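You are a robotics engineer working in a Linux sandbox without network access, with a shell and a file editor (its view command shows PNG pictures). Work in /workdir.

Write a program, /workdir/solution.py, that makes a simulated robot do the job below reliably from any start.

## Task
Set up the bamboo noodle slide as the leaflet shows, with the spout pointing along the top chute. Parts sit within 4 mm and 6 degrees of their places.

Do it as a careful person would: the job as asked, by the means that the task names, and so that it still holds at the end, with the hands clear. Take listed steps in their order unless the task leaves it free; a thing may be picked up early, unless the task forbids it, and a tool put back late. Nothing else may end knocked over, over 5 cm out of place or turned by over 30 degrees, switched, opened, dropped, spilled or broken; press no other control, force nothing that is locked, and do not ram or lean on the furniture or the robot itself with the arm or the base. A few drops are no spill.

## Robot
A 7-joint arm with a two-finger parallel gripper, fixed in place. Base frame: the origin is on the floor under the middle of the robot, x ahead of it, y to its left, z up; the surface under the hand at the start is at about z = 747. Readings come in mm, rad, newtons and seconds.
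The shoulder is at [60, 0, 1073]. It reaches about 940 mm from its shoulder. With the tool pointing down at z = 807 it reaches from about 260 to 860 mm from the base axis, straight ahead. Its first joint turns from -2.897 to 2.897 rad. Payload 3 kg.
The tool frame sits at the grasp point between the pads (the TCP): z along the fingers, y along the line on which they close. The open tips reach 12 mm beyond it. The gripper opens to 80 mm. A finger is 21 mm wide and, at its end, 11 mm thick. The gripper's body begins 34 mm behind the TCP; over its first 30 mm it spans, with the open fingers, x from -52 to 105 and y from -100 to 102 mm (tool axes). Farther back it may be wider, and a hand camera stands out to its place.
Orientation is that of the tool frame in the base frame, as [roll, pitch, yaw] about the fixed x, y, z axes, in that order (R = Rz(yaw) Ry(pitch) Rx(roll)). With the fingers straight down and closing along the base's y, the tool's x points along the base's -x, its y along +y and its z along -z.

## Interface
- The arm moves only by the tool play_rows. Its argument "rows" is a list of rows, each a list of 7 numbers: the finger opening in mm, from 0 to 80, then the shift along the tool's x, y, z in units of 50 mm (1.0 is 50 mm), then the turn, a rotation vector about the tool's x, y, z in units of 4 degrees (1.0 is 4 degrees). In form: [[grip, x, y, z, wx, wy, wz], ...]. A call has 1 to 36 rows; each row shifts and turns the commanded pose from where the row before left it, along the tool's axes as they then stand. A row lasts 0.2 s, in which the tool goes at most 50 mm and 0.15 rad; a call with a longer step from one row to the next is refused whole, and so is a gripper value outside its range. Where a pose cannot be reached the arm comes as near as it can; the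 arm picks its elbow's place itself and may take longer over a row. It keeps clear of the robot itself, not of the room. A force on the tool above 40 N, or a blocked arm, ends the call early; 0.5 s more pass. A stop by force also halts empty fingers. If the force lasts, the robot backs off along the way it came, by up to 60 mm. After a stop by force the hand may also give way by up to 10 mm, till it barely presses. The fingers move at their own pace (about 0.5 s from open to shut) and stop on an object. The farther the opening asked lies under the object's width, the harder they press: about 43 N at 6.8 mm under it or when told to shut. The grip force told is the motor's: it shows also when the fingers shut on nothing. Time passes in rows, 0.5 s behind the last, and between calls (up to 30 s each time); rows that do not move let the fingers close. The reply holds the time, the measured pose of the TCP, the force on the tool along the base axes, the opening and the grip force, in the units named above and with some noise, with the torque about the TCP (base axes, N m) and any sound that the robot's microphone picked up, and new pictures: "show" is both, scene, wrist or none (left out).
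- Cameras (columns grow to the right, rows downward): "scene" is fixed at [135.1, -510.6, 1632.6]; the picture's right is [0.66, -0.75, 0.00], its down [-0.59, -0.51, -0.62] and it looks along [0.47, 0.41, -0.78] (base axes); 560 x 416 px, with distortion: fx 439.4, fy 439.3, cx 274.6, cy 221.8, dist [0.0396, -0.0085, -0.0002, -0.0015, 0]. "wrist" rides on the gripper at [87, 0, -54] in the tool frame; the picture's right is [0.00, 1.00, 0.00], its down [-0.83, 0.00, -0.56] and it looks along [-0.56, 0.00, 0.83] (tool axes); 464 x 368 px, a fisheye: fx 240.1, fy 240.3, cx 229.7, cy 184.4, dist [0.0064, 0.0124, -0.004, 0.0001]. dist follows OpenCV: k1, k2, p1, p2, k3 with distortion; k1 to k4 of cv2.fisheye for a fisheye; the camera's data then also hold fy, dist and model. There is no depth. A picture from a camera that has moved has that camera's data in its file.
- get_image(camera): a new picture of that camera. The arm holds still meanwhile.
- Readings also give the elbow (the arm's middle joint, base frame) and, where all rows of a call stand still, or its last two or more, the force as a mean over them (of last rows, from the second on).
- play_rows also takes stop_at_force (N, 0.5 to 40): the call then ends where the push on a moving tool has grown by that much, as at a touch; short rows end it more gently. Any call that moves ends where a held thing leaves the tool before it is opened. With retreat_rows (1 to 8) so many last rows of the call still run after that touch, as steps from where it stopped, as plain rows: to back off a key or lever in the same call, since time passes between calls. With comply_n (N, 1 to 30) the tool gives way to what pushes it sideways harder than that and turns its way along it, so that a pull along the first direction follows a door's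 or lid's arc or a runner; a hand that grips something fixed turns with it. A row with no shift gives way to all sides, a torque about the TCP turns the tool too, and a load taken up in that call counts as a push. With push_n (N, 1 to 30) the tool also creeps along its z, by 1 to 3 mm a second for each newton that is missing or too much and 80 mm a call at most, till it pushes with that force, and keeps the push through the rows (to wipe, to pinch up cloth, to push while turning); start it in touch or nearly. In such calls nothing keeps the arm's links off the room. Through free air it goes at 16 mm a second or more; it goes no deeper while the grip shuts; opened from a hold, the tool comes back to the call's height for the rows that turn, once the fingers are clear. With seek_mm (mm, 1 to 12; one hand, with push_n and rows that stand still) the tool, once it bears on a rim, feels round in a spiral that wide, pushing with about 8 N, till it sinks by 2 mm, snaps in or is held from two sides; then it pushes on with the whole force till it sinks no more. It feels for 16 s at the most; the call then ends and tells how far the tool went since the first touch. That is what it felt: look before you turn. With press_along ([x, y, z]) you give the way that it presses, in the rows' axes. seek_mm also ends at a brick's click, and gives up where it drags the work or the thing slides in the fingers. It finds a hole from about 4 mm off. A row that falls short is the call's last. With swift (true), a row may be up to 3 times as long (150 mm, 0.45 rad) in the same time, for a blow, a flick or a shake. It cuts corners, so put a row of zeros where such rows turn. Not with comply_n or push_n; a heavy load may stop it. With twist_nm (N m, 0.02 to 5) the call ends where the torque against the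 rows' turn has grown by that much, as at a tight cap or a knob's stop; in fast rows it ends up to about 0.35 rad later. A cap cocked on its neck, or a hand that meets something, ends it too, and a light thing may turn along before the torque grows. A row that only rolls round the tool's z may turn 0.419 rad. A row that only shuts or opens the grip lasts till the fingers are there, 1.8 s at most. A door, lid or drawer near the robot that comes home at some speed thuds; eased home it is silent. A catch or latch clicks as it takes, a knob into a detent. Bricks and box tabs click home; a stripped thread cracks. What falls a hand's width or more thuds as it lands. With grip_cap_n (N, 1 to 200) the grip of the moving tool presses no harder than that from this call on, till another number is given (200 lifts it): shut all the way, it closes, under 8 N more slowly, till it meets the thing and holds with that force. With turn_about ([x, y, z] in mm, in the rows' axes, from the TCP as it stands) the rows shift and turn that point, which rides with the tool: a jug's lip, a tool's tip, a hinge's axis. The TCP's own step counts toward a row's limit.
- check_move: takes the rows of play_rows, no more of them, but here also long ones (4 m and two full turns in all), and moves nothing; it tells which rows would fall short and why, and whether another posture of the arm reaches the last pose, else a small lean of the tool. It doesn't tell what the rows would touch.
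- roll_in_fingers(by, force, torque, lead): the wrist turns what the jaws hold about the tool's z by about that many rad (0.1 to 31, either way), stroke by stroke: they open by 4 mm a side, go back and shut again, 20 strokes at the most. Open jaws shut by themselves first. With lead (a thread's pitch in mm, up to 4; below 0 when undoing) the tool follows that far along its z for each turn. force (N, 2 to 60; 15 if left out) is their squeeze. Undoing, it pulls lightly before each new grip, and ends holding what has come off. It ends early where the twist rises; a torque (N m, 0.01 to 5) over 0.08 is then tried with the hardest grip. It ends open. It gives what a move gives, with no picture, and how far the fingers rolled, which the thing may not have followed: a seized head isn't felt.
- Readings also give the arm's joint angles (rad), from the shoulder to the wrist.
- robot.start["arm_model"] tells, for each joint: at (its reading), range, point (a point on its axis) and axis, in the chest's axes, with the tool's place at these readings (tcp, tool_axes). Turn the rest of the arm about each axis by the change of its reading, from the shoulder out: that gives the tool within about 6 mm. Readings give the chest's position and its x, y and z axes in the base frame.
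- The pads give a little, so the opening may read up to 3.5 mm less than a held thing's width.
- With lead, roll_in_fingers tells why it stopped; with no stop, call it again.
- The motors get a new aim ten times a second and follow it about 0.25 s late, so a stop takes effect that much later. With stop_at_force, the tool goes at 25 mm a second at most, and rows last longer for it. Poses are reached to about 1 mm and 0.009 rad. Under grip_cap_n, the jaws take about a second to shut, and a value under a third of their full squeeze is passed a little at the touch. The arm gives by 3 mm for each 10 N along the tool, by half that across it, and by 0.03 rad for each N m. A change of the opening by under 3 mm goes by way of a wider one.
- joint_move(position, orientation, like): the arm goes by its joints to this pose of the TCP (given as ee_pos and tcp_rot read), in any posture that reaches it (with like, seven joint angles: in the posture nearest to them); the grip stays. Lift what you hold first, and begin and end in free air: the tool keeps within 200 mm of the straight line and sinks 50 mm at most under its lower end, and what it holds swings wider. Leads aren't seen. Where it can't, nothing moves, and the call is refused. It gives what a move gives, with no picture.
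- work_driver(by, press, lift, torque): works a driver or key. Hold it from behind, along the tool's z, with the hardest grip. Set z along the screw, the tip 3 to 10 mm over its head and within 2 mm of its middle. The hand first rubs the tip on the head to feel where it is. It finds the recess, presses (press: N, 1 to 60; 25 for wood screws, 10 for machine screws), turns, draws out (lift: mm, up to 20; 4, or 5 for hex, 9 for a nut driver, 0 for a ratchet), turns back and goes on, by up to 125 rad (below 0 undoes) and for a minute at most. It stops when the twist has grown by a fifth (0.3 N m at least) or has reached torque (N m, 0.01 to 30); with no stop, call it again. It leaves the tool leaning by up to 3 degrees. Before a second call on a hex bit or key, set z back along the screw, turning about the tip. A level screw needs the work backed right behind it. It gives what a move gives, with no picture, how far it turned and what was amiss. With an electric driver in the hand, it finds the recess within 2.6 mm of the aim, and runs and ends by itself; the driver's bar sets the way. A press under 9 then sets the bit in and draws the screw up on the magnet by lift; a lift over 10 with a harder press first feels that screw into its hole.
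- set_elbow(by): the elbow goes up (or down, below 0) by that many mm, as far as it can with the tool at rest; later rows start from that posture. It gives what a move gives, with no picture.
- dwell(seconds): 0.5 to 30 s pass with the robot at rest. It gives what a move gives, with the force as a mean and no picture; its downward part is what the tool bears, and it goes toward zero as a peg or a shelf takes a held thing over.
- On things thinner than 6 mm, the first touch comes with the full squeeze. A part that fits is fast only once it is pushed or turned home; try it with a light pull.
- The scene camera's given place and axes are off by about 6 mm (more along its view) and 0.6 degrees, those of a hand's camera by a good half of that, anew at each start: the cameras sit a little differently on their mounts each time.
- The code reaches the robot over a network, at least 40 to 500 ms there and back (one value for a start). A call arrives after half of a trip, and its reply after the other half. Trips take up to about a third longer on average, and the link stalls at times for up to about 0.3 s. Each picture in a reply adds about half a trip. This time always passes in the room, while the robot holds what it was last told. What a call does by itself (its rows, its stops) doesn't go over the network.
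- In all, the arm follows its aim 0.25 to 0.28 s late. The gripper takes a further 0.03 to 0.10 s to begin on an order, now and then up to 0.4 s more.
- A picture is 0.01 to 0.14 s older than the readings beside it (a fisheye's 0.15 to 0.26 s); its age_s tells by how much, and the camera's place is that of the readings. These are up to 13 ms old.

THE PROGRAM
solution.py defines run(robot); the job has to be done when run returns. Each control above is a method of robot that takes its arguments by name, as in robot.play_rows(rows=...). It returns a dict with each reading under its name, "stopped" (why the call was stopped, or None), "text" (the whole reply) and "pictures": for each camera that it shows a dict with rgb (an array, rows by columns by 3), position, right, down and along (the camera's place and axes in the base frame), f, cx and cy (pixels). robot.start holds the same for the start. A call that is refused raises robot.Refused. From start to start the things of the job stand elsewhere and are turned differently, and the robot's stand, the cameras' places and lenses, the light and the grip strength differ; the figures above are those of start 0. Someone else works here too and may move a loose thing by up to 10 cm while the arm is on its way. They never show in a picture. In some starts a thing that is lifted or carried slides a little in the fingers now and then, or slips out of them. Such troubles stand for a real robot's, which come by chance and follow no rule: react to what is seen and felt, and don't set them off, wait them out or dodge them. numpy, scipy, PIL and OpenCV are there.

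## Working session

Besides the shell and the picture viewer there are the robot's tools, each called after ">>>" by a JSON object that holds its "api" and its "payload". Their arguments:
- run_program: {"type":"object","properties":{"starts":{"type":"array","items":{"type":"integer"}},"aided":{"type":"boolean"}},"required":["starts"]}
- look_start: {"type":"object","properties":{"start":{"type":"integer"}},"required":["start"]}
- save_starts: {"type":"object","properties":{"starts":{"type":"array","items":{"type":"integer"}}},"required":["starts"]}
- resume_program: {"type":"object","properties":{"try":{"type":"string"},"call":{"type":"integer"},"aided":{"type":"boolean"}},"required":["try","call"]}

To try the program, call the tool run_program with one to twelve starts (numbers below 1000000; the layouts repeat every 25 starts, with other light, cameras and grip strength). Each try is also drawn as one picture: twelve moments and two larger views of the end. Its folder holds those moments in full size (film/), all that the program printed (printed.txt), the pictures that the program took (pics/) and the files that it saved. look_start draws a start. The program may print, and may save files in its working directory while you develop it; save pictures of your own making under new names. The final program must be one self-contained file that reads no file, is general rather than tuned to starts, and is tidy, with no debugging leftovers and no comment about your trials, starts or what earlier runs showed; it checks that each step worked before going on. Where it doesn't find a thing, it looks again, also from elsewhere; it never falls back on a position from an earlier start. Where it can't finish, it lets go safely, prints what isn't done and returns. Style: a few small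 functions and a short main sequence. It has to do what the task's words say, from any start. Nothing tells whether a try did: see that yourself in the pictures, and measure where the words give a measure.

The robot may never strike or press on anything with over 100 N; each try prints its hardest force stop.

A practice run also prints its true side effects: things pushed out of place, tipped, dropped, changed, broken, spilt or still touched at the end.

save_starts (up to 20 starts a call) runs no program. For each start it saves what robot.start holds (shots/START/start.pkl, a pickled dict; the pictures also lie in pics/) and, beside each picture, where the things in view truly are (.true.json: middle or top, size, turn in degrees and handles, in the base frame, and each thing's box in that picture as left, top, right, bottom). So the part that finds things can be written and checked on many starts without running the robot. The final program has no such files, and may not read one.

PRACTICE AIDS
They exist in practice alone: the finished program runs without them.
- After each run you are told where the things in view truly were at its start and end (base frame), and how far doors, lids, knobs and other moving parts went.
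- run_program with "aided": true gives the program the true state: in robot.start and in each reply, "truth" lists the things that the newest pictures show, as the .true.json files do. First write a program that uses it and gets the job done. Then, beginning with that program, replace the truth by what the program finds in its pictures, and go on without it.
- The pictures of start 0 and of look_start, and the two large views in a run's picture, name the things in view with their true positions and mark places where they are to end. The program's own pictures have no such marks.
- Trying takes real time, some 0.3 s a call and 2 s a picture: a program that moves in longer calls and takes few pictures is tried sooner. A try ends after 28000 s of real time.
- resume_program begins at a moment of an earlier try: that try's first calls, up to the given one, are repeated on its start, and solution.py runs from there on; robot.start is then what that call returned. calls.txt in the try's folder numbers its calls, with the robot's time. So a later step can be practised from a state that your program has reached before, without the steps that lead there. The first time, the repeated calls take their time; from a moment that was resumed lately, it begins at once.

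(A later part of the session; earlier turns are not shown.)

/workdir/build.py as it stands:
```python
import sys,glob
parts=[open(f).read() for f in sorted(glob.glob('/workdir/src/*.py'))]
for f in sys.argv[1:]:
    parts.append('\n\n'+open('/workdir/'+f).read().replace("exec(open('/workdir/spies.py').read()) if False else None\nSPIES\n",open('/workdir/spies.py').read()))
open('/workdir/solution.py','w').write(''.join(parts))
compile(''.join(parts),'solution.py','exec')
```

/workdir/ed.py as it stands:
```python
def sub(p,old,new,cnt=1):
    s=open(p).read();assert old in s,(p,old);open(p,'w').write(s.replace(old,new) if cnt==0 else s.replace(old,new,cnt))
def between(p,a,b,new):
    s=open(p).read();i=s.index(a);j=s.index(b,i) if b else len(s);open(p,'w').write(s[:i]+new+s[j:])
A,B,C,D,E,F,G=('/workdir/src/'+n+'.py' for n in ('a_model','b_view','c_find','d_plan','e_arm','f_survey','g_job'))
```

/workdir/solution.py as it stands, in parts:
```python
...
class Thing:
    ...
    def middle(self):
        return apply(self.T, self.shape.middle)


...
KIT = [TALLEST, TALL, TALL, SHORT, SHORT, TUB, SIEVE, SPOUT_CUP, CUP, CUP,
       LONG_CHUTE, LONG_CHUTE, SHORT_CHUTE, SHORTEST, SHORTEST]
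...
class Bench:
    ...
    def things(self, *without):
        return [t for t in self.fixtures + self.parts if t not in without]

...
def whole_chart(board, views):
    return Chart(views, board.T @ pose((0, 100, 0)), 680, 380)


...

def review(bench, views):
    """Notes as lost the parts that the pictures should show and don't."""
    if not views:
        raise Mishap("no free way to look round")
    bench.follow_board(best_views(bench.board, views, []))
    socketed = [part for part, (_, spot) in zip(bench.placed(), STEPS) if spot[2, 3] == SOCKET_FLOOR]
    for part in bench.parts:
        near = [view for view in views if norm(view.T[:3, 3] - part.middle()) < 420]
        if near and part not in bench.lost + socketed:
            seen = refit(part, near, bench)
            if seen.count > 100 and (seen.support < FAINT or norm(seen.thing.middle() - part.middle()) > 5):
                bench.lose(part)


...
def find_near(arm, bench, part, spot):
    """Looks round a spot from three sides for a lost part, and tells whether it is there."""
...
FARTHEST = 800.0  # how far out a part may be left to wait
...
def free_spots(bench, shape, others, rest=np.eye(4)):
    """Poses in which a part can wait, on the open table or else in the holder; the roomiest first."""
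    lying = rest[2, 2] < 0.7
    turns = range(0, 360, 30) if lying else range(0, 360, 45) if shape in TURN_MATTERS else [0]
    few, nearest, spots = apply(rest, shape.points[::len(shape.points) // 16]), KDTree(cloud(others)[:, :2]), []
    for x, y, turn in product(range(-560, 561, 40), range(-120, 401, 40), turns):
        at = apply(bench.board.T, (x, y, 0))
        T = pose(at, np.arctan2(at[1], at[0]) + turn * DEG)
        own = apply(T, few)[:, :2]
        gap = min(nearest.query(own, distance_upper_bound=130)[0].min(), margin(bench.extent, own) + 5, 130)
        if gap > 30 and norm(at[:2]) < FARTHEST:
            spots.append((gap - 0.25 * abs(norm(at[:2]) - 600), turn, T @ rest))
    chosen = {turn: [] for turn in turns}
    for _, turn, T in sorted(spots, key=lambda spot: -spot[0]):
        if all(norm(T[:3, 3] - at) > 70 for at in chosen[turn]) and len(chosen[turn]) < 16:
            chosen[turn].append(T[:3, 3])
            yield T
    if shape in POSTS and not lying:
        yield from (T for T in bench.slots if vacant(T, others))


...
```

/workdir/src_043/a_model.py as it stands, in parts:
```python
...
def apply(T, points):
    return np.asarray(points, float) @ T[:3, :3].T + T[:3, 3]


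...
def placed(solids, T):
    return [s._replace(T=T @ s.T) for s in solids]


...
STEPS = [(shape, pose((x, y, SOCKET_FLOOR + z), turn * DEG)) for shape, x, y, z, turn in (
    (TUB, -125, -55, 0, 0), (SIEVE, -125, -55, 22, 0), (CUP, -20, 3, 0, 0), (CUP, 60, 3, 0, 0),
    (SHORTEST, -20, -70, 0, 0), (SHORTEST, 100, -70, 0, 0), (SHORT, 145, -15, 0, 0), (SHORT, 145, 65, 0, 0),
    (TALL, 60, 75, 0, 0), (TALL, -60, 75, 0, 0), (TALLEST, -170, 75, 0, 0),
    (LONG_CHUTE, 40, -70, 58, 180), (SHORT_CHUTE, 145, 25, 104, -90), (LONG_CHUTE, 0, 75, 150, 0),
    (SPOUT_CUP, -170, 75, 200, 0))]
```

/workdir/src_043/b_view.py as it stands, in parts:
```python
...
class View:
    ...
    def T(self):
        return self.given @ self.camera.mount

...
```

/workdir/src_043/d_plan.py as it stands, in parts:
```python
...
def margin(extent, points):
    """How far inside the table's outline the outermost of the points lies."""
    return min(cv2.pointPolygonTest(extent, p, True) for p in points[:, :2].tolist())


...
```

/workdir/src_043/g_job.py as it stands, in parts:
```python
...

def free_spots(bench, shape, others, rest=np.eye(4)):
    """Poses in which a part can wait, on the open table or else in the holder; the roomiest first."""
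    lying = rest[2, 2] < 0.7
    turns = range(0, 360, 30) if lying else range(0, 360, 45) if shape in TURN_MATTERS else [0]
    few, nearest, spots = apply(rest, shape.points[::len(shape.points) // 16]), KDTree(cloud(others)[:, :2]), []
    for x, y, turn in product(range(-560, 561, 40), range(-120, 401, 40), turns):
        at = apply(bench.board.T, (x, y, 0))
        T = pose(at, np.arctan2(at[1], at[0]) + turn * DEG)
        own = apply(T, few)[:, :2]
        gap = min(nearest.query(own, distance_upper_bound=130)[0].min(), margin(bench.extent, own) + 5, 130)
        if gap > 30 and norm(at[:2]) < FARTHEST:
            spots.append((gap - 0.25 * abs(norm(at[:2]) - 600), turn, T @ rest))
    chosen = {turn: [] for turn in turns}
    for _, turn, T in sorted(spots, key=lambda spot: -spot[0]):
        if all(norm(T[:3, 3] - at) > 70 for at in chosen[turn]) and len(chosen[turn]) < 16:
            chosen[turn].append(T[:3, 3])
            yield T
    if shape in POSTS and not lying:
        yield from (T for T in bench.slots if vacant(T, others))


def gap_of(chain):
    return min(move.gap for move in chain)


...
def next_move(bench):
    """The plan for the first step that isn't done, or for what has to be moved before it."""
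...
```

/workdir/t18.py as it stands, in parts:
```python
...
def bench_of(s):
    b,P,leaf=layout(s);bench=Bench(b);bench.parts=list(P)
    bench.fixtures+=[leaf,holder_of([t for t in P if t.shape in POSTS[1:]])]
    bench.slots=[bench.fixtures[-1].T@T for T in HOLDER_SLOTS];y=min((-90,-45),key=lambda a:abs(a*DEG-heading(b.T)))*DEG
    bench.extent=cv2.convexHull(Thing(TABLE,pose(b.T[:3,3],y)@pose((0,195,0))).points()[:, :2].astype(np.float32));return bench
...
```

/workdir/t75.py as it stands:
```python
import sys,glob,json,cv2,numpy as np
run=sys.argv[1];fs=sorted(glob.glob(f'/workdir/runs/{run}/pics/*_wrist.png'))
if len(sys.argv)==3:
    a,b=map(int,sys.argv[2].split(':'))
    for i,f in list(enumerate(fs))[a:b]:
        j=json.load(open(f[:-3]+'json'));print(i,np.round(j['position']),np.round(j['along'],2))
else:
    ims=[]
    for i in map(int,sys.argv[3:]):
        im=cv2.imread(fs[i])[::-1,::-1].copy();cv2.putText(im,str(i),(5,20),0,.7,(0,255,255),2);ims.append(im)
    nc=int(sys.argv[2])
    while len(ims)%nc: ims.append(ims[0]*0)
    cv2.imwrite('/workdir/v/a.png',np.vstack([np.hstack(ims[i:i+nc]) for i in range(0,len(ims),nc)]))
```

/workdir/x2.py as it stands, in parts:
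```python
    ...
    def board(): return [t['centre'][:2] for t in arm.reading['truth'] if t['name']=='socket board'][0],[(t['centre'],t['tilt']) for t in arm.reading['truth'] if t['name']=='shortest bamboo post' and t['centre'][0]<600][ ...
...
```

```bash
cd /workdir; diff -rq src src_043; python t75.py 044_start247 30:200 | tr -s ' ' | awk '{printf "%s | ", $0} NR%3==0{print ""}' | cut -c1-160; echo; python t75.py 044_start244 95:200 | tr -s ' ' | awk '{printf "%s | ", $0} NR%3==0{print ""}' | cut -c1-160
```

```text
30 [302. 378. 890.] [ 0.5 0.26 -0.83] | 31 [302. 380. 884.] [ 0.5 0.25 -0.83] | 32 [302. 380. 908.] [ 0.5 0.25 -0.83] | 
33 [755. 139. 923.] [ 0.38 -0.42 -0.83] | 34 [756. 139. 896.] [ 0.38 -0.42 -0.83] | 35 [755. 139. 869.] [ 0.38 -0.42 -0.83] | 
36 [746. 154. 962.] [-0.56 0.07 -0.82] | 37 [747. 154. 905.] [-0.55 0.06 -0.83] | 38 [746. 153. 899.] [-0.55 0.07 -0.83] | 
39 [746. 152. 896.] [-0.55 0.07 -0.83] | 40 [746. 152. 925.] [-0.55 0.07 -0.83] | 41 [944. 112. 931.] [-0.17 0.04 -0.98] | 
42 [944. 112. 904.] [-0.17 0.04 -0.98] | 43 [944. 112. 876.] [-0.17 0.04 -0.98] | 44 [388. 342. 969.] [ 0.15 0.08 -0.99] | 
45 [388. 340. 922.] [ 0.15 0.08 -0.99] | 46 [389. 340. 916.] [ 0.15 0.08 -0.99] | 47 [389. 340. 910.] [ 0.15 0.08 -0.99] | 
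48 [389. 341. 939.] [ 0.15 0.08 -0.99] | 49 [362. 665. 881.] [-0.1 0.72 -0.69] | 50 [362. 667. 852.] [-0.1 0.72 -0.69] | 
51 [361. 667. 826.] [-0.1 0.72 -0.69] | 52 [374. 281. 943.] [-0.33 0.64 -0.69] | 53 [375. 282. 870.] [-0.34 0.65 -0.69] | 
54 [374. 281. 863.] [-0.33 0.65 -0.68] | 55 [373. 283. 888.] [-0.33 0.65 -0.68] | 56 [ 435. 501. 1047.] [ 0.32 0.47 -0.83] | 
57 [ 436. 503. 1019.] [ 0.32 0.47 -0.83] | 58 [435. 503. 990.] [ 0.31 0.47 -0.83] | 59 [ 604. 20. 1177.] [ 0.56 0.01 -0.83] | 
60 [ 606. 18. 1023.] [ 0.55 0.02 -0.83] | 61 [ 606. 19. 1018.] [ 0.54 0.02 -0.84] | 62 [ 607. 19. 1015.] [ 0.54 0.02 -0.84] | 
63 [ 608. 19. 1012.] [ 0.54 0.02 -0.84] | 64 [ 607. 19. 1012.] [ 0.55 0.01 -0.83] | 65 [ 606. 19. 1042.] [ 0.55 0.01 -0.83] | 
66 [467. 590. 880.] [ 0.57 0.44 -0.69] | 67 [467. 592. 852.] [ 0.57 0.44 -0.69] | 68 [467. 592. 826.] [ 0.57 0.44 -0.69] | 
69 [ 415. 496. 1041.] [ 0.36 0.44 -0.82] | 70 [ 576. 490. 1040.] [-0.32 0.46 -0.83] | 71 [ 378. 653. 1040.] [ 0.51 -0.24 -0.83] | 
72 [498. 430. 997.] [ 0.39 0.4 -0.83] | 73 [498. 429. 969.] [ 0.39 0.4 -0.83] | 74 [498. 430. 940.] [ 0.39 0.4 -0.83] | 
75 [ 461. 134. 1029.] [ 0.54 0.16 -0.83] | 76 [ 419. 122. 1040.] [ 0.54 0.16 -0.83] | 77 [ 548. 26. 1040.] [-0.01 0.57 -0.82] | 
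78 [ 478. 271. 1040.] [ 0.29 -0.48 -0.83] | 79 [ 88. 586. 1120.] [ 0.05 0.33 -0.94] | 80 [ 241. 674. 1100.] [-0.36 0.43 -0.83] | 
81 [ 127. 688. 1078.] [ 0.74 0.16 -0.66] | 82 [ 372. 507. 1100.] [ 0.34 0.45 -0.82] | 83 [ 587. 372. 1100.] [ 0.09 0.56 -0.83] | 
84 [ 490. 400. 1100.] [ 0.44 0.35 -0.82] | 85 [ 643. 320. 1102.] [ 0.47 -0.31 -0.83] | 86 [ 621. 76. 1122.] [ 0.25 0.21 -0.94] | 
87 [ 562. -30. 1040.] [ 0.56 -0.03 -0.83] | 88 [ 653. -162. 1040.] [ 0.17 0.54 -0.83] | 89 [ 665. 93. 1040.] [ 0.12 -0.55 -0.82] | 
90 [ 583. 102. 1040.] [ 0.44 -0.35 -0.83] | 91 [ 589. -67. 1040.] [ 0.42 0.37 -0.83] | 92 [ 828. 35. 1122.] [-0.09 0.31 -0.95] | 
93 [ 513. 559. 1076.] [ 0.66 -0.39 -0.65] | 94 [ 436. 363. 1121.] [-0.24 0.23 -0.94] | 95 [ 430. 492. 1076.] [ 0.35 0.67 -0.65] | 
96 [-1.00e+00 6.43e+02 1.05e+03] [ 0.68 0.59 -0.44] | 97 [-146. 686. 1100.] [ 0.48 0.29 -0.83] | 98 [ 230. 610. 1122.] [-0.33 -0.02 -0.94] | 
99 [ 565. -37. 1041.] [ 0.56 -0.04 -0.83] | 100 [ 654. -170. 1041.] [ 0.18 0.53 -0.83] | 101 [ 671. 84. 1041.] [ 0.11 -0.55 -0.83] | 
102 [ 585. 103. 1041.] [ 0.44 -0.35 -0.83] | 103 [ 589. -67. 1041.] [ 0.42 0.37 -0.83] | 104 [ 541. 18. 1083.] [ 0.56 0.02 -0.83] | 
105 [ 658. -124. 1083.] [ 0.13 0.55 -0.83] | 106 [ 649. 167. 1083.] [ 0.17 -0.54 -0.83] | 107 [ 570. 131. 1084.] [ 0.45 -0.34 -0.83] | 
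108 [ 580. -64. 1082.] [ 0.41 0.39 -0.83] | 109 [ 88. 586. 1121.] [ 0.05 0.32 -0.94] | 110 [ 241. 676. 1100.] [-0.36 0.43 -0.83] | 
111 [ 126. 688. 1076.] [ 0.74 0.16 -0.65] | 112 [ 372. 506. 1100.] [ 0.33 0.46 -0.83] | 113 [ 586. 373. 1101.] [ 0.09 0.55 -0.83] | 
114 [ 490. 400. 1100.] [ 0.44 0.36 -0.82] | 115 [ 642. 320. 1100.] [ 0.47 -0.31 -0.83] | 116 [ 620. 75. 1121.] [ 0.26 0.21 -0.94] | 
117 [ 374. 568. 1083.] [ 0.31 0.46 -0.83] | 118 [ 624. 503. 1059.] [-0.5 0.57 -0.65] | 119 [ 309. 662. 1082.] [ 0.55 0.12 -0.83] | 
120 [ 828. 33. 1121.] [-0.1 0.31 -0.94] | 121 [ 514. 558. 1077.] [ 0.65 -0.39 -0.66] | 122 [ 437. 362. 1122.] [-0.24 0.23 -0.94] | 
123 [ 431. 492. 1077.] [ 0.35 0.68 -0.65] | 124 [ -0. 643. 1049.] [ 0.68 0.59 -0.44] | 125 [-145. 688. 1100.] [ 0.48 0.28 -0.83] | 
126 [ 231. 613. 1120.] [-0.32 -0.03 -0.95] | 127 [ 374. 570. 1081.] [ 0.31 0.47 -0.82] | 128 [ 627. 506. 1058.] [-0.5 0.57 -0.65] | 
129 [ 311. 666. 1083.] [ 0.55 0.11 -0.83] | 130 [ 111. 500. 1083.] [ 0.5 0.25 -0.83] | 131 [ 290. 422. 1083.] [-0.16 0.54 -0.83] | 

95 [398. 371. 981.] [ 0.34 0.45 -0.82] | 96 [398. 371. 975.] [ 0.34 0.45 -0.82] | 97 [397. 371. 972.] [ 0.34 0.45 -0.82] | 
98 [ 398. 372. 1000.] [ 0.34 0.46 -0.82] | 99 [486. 171. 990.] [ 0.53 0.18 -0.83] | 100 [486. 169. 963.] [ 0.53 0.18 -0.83] | 
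101 [484. 169. 936.] [ 0.53 0.18 -0.83] | 102 [ 331. 451. 1129.] [ 0.26 0.5 -0.83] | 103 [328. 453. 982.] [ 0.26 0.5 -0.83] | 
104 [329. 453. 974.] [ 0.25 0.51 -0.82] | 105 [328. 454. 999.] [ 0.25 0.51 -0.82] | 106 [ 632. 195. 1042.] [ 0.54 0.17 -0.83] | 
107 [ 631. 199. 1012.] [ 0.54 0.17 -0.83] | 108 [631. 197. 988.] [ 0.54 0.17 -0.83] | 109 [ 268. 530. 1182.] [ 0.17 0.53 -0.83] | 
110 [ 267. 527. 1033.] [ 0.17 0.54 -0.83] | 111 [ 267. 528. 1025.] [ 0.17 0.54 -0.83] | 112 [ 267. 528. 1021.] [ 0.18 0.54 -0.82] | 
113 [ 267. 528. 1051.] [ 0.18 0.54 -0.82] | 114 [-104. 750. 884.] [ 0.63 0.36 -0.69] | 115 [-105. 751. 855.] [ 0.63 0.35 -0.69] | 
116 [-104. 751. 827.] [ 0.63 0.36 -0.69] | 117 [ 24. 692. 1040.] [ 0.02 0.56 -0.83] | 118 [351. 725. 990.] [-0.86 0.26 -0.44] | 
119 [-133. 675. 1015.] [ 0.56 0.52 -0.65] | 120 [-115. 739. 883.] [ 0.62 0.37 -0.69] | 121 [-116. 738. 857.] [ 0.62 0.37 -0.69] | 
122 [-114. 737. 829.] [ 0.62 0.37 -0.69] | 123 [ 19. 687. 1040.] [ 0.02 0.56 -0.83] | 124 [ 234. 757. 1016.] [-0.73 0.22 -0.65] | 
125 [-137. 669. 1016.] [ 0.55 0.52 -0.65] | 126 [-110. 738. 904.] [ 0.48 0.29 -0.83] | 127 [-108. 738. 873.] [ 0.48 0.3 -0.83] | 
128 [-109. 740. 849.] [ 0.48 0.3 -0.83] | 129 [ 432. 246. 1116.] [-0.38 0.42 -0.83] | 130 [434. 247. 945.] [-0.39 0.41 -0.82] | 
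131 [433. 246. 938.] [-0.39 0.41 -0.82] | 132 [432. 246. 935.] [-0.39 0.42 -0.82] | 133 [433. 246. 914.] [-0.39 0.42 -0.82] | 
134 [433. 247. 969.] [-0.39 0.42 -0.82] | 135 [111. 722. 905.] [ 0.48 0.29 -0.83] | 136 [110. 721. 876.] [ 0.48 0.29 -0.83] | 
137 [109. 720. 851.] [ 0.48 0.29 -0.83] | 138 [ 253. 540. 1040.] [ 0.23 0.51 -0.83] | 139 [ 411. 574. 1041.] [-0.43 0.36 -0.83] | 
140 [ 180. 684. 1039.] [ 0.56 -0.1 -0.83] | 141 [ 63. 543. 1100.] [ 0.07 0.56 -0.83] | 142 [ 312. 643. 1076.] [-0.49 0.58 -0.65] | 
143 [ 120. 709. 1075.] [ 0.73 0.18 -0.65] | 144 [ 360. 525. 1101.] [ 0.31 0.47 -0.83] | 145 [ 565. 382. 1101.] [ 0.08 0.55 -0.83] | 
146 [ 464. 406. 1100.] [ 0.42 0.37 -0.82] | 147 [ 670. 261. 1122.] [ 0.28 -0.18 -0.94] | 148 [ 559. 80. 1121.] [ 0.25 0.22 -0.94] | 
149 [ 47. 694. 1017.] [ 0.05 0.76 -0.65] | 150 [282. 658. 990.] [-0.59 0.68 -0.43] | 151 [-194. 690. 989.] [ 0.68 0.59 -0.43] | 
152 [-288. 626. 989.] [ 0.5 0.75 -0.43] | 153 [143. 676. 992.] [-0.66 0.62 -0.43] | 
```

View /workdir/runs/044_start247/film.png

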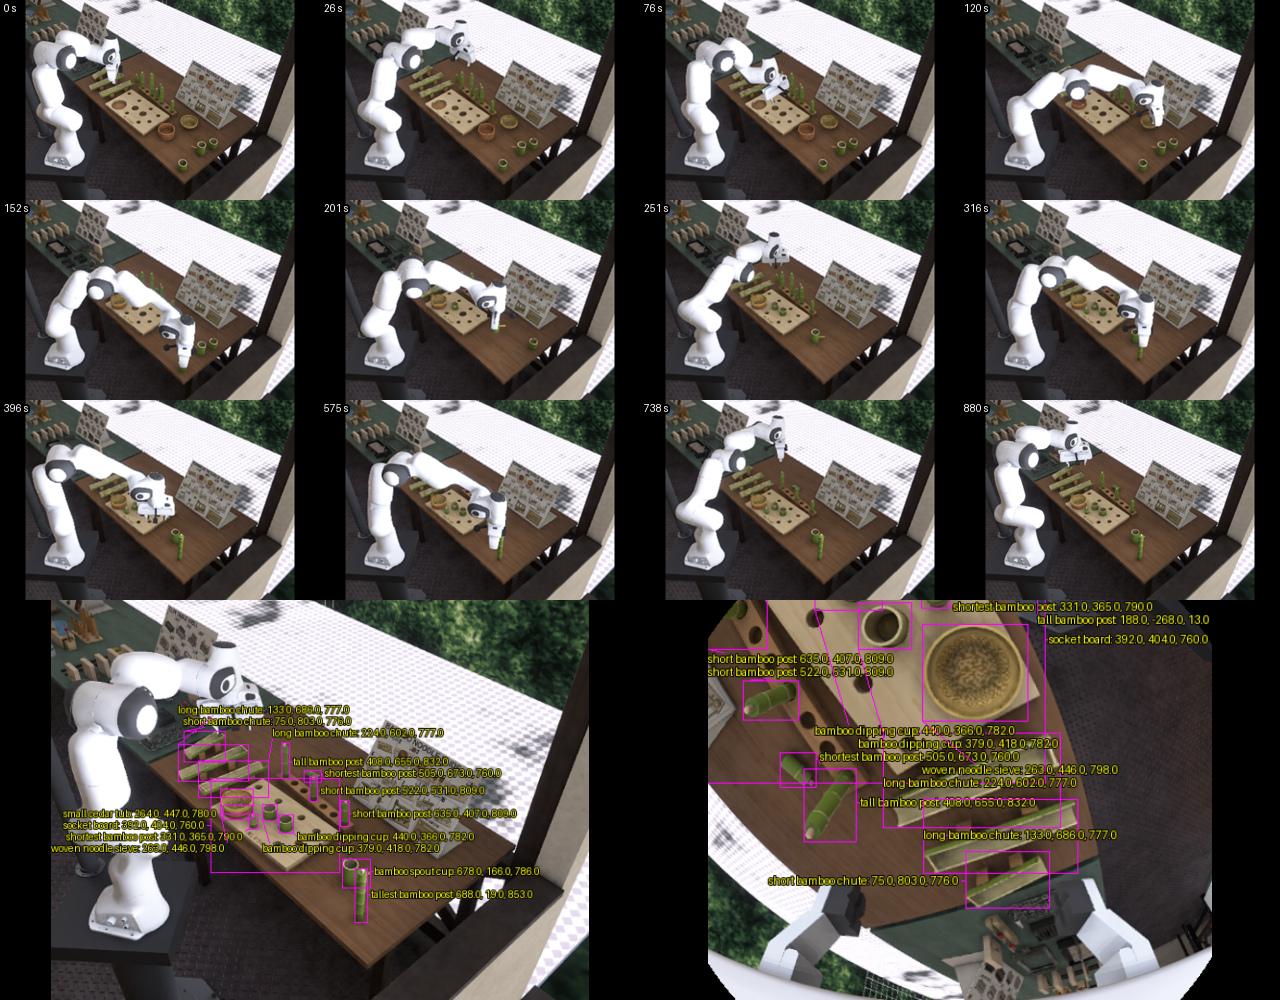

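View /workdir/runs/044_start244/film.png

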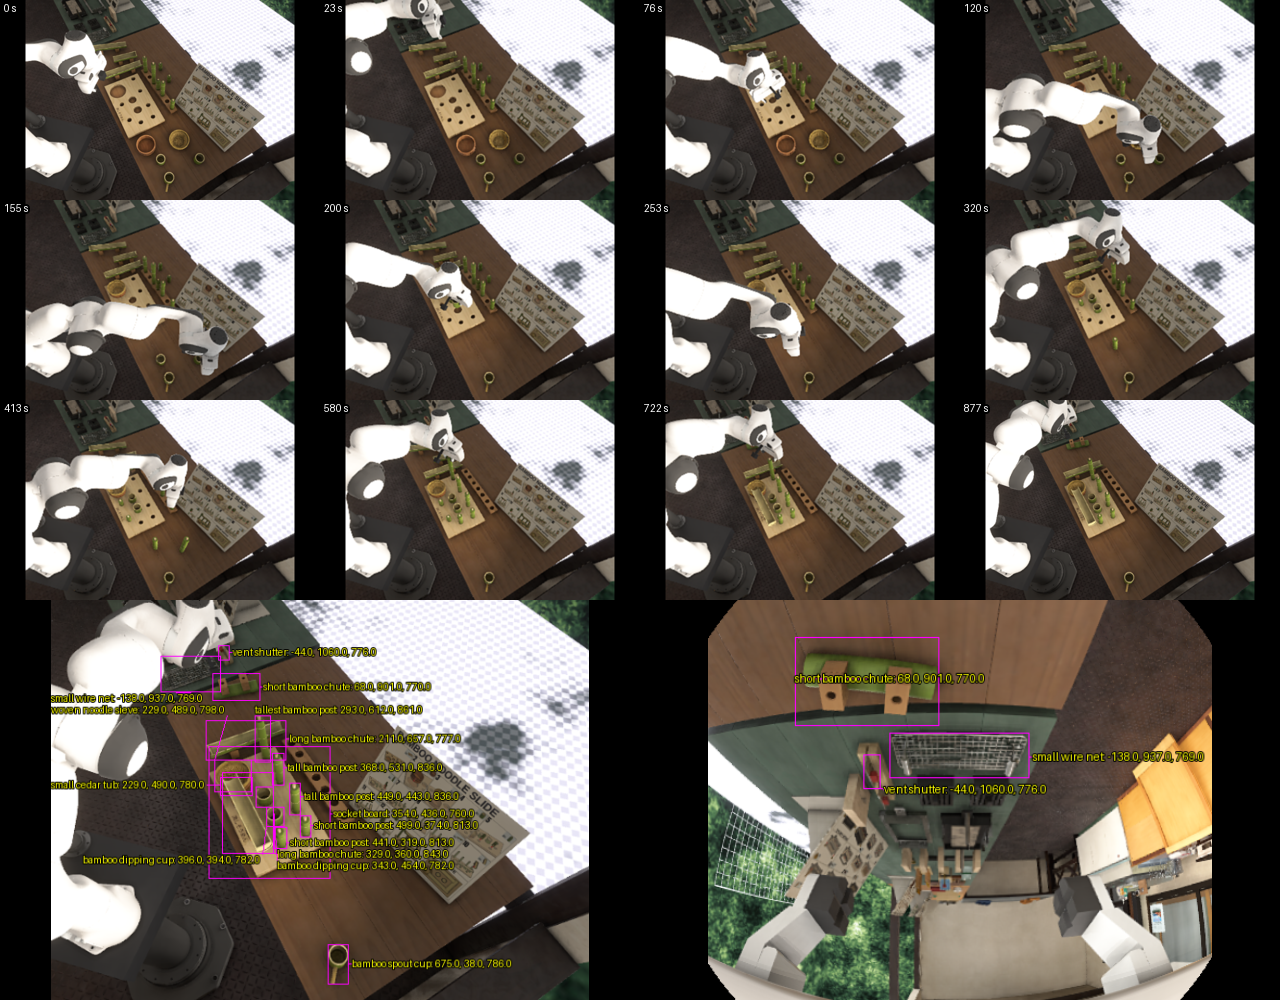

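```bash
cd /workdir && cat > t86.py <<'EOF'
from t18 import *
import dev,inspect
W=float(sys.argv[1])
src=open('/workdir/src/g_job.py').read()
a=src.index('def free_spots');b=src.index('def gap_of')
code=src[a:b].replace("spots.append((gap - 0.25 * abs(norm(at[:2]) - 600), turn, T @ rest))",f"spots.append((gap - 0.25 * abs(norm(at[:2]) - 600) - {W} * max(0, shape.height - margin(bench.extent, own)), turn, T @ rest))")
exec(code,dev.__dict__)
for s in range(25):
    bench=bench_of(s);out=[];n=0;B=inv(bench.board.T);low=99
    try:
        while bench.placed().index(None)<11 and n<30:
            shape,spot=STEPS[bench.placed().index(None)];m=next_move(bench);n+=1;low=min(low,m.gap)
            if not np.allclose(m.target,bench.board.T@spot):
                out.append(f"{m.part.shape.name.replace(' post','')}{tuple(apply(B,m.target[:3,3])[:2].round().astype(int).tolist())} e{margin(bench.extent,m.target[None,:3,3]):.0f}")
            m.part.T=m.target;m.part.moves+=1
    except Defeat as e: out.append('DEFEAT '+str(e))
    print(s,n,f'g{low:.0f}',' | '.join(out),flush=True)
EOF
export OMP_NUM_THREADS=1 OPENBLAS_NUM_THREADS=1; (timeout 240 python t86.py 0 > o1.txt 2>&1 &) ; timeout 240 python t86.py 0.8 > o2.txt 2>&1; sleep 3; paste -d'\n' o1.txt o2.txt
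```

```text
0 12 g8 tallest(360, 80) e235
0 12 g8 tallest(360, 80) e235
1 13 g15 tallest(320, 0) e144 | tall(360, 160) e235
1 13 g15 tallest(360, 120) e236 | tall(320, 0) e144
2 13 g14 tall(360, 0) e155 | tallest(480, -40) e115
2 13 g14 tall(360, 40) e195 | tallest(280, 80) e235
3 12 g16 tallest(360, 0) e168
3 12 g16 tallest(360, 80) e243
4 12 g15 tallest(360, 80) e235
4 12 g15 tallest(360, 80) e235
5 12 g15 tallest(360, 80) e245
5 12 g15 tallest(360, 80) e245
6 12 g15 tallest(360, 0) e155
6 12 g15 tallest(320, 40) e195
7 12 g7 tallest(360, 0) e142
7 12 g7 tallest(320, 80) e224
8 12 g10 tallest(360, 0) e142
8 12 g10 tallest(320, 80) e224
9 14 g13 tallest(320, -40) e132 | tall(480, -40) e119 | short(320, -120) e52
9 14 g13 tallest(280, 80) e250 | tall(320, -40) e132 | short(480, -40) e119
10 14 g11 tall(440, 40) e164 | tallest(440, -80) e106 | tall(320, 80) e257
10 14 g11 tall(400, 80) e207 | tallest(280, 80) e254 | tall(440, -40) e146
11 12 g11 tallest(400, 0) e155
11 12 g11 tallest(320, 80) e235
12 12 g11 tallest(360, 0) e136
12 12 g11 tallest(360, 80) e216
13 14 g6 tall(400, 120) e193 | shortest(111, 185) e332 | tallest(480, 0) e121
13 14 g6 tall(400, 120) e193 | shortest(111, 185) e332 | tallest(280, 80) e215
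14 13 g14 tallest(320, 0) e144 | tall(400, 120) e196
14 13 g14 tallest(360, 120) e236 | tall(320, 0) e144
15 13 g16 tall(360, 0) e149 | tallest(480, -40) e107
15 13 g16 tall(360, 0) e149 | tallest(280, 80) e230
16 12 g8 tallest(360, 0) e142
16 12 g8 tallest(320, 80) e224
17 13 g8 tall(360, -40) e153 | short(480, -80) e114
17 13 g8 tall(360, 0) e193 | short(480, -80) e114
18 13 g14 tall(360, -40) e134 | tallest(480, -80) e100
18 13 g14 tall(320, 0) e172 | tallest(320, 120) e287
19 13 g9 tall(320, 0) e144 | tallest(400, 120) e196
19 13 g9 tall(360, 80) e222 | tallest(280, 160) e305
20 12 g11 tallest(360, 0) e130
20 12 g11 tallest(280, 80) e215
```

```bash
cd /workdir && python - <<'EOF'
from ed import *
sub(G,'''        gap = min(nearest.query(own, distance_upper_bound=130)[0].min(), margin(bench.extent, own) + 5, 130)
        if gap > 30 and norm(at[:2]) < FARTHEST:
            spots.append((gap - 0.25 * abs(norm(at[:2]) - 600), turn, T @ rest))
''','''        inside = margin(bench.extent, own)
        gap = min(nearest.query(own, distance_upper_bound=130)[0].min(), inside + 5, 130)
        if gap > 30 and norm(at[:2]) < FARTHEST:
            overhang = max(0, shape.height - inside)  # how far it would reach over the edge if it toppled
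            spots.append((gap - 0.25 * abs(norm(at[:2]) - 600) - 0.8 * overhang, turn, T @ rest))
''')
sub(F,'''        review(bench, views)
        chart, others = whole_chart(bench.board, views), bench.things(*bench.lost)
''','''        review(bench, views)
        for larger in [t for t in bench.lost if t.shape.size > part.shape.size]:
            find_near(arm, bench, larger, larger.middle())  # or it could be taken for the smaller part
        chart, others = whole_chart(bench.board, views), bench.things(*bench.lost)
''')
EOF
diff -r src_043 src; export OMP_NUM_THREADS=1 OPENBLAS_NUM_THREADS=1; (timeout 100 python t18.py 21 22 > o1.txt 2>&1 &); timeout 100 python t18.py 23 24 > o2.txt 2>&1; sleep 4; cat o1.txt o2.txt
python - <<'EOF'
from dev import *
print([(s.name,round(float(s.size)),round(float(s.height))) for s in dict.fromkeys(KIT)])
EOF
python build.py; awk 'length>120' solution.py | wc -l; rm -rf src_045; cp -r src src_045
```

```text
diff -r src_043/f_survey.py src/f_survey.py
253a254,255
>         for larger in [t for t in bench.lost if t.shape.size > part.shape.size]:
>             find_near(arm, bench, larger, larger.middle())  # or it could be taken for the smaller part
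diff -r src_043/g_job.py src/g_job.py
226c226,227
<         gap = min(nearest.query(own, distance_upper_bound=130)[0].min(), margin(bench.extent, own) + 5, 130)
---
>         inside = margin(bench.extent, own)
>         gap = min(nearest.query(own, distance_upper_bound=130)[0].min(), inside + 5, 130)
228c229,230
<             spots.append((gap - 0.25 * abs(norm(at[:2]) - 600), turn, T @ rest))
---
>             overhang = max(0, shape.height - inside)  # how far it would reach over the edge if it toppled
>             spots.append((gap - 0.25 * abs(norm(at[:2]) - 600) - 0.8 * overhang, turn, T @ rest))
21 31 s park tallest:30/-0 | shortest:8/-12 | park shortest:8/-12
23 21 s park tallest:30/-0 | park long chute:19/-0/r-14
24 23 s park tallest:30/12 | park tall:23/-0 | park short chute:19/-0 | long chute:9/-0
[('tallest post', 107, 212), ('tall post', 82, 162), ('short post', 59, 116), ('tub', 58, 50), ('sieve', 60, 42), ('spout cup', 64, 78), ('dipping cup', 36, 55), ('long chute', 139, 61), ('short chute', 91, 58), ('shortest post', 37, 70)]
0
```

```bash
cd /workdir && sleep 10; cat o1.txt
```

```text
21 31 s park tallest:30/-0 | shortest:8/-12 | park shortest:8/-12
22 20 s park spout cup:30/-0 | park tallest:30/-0 | long chute:10/-0
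```

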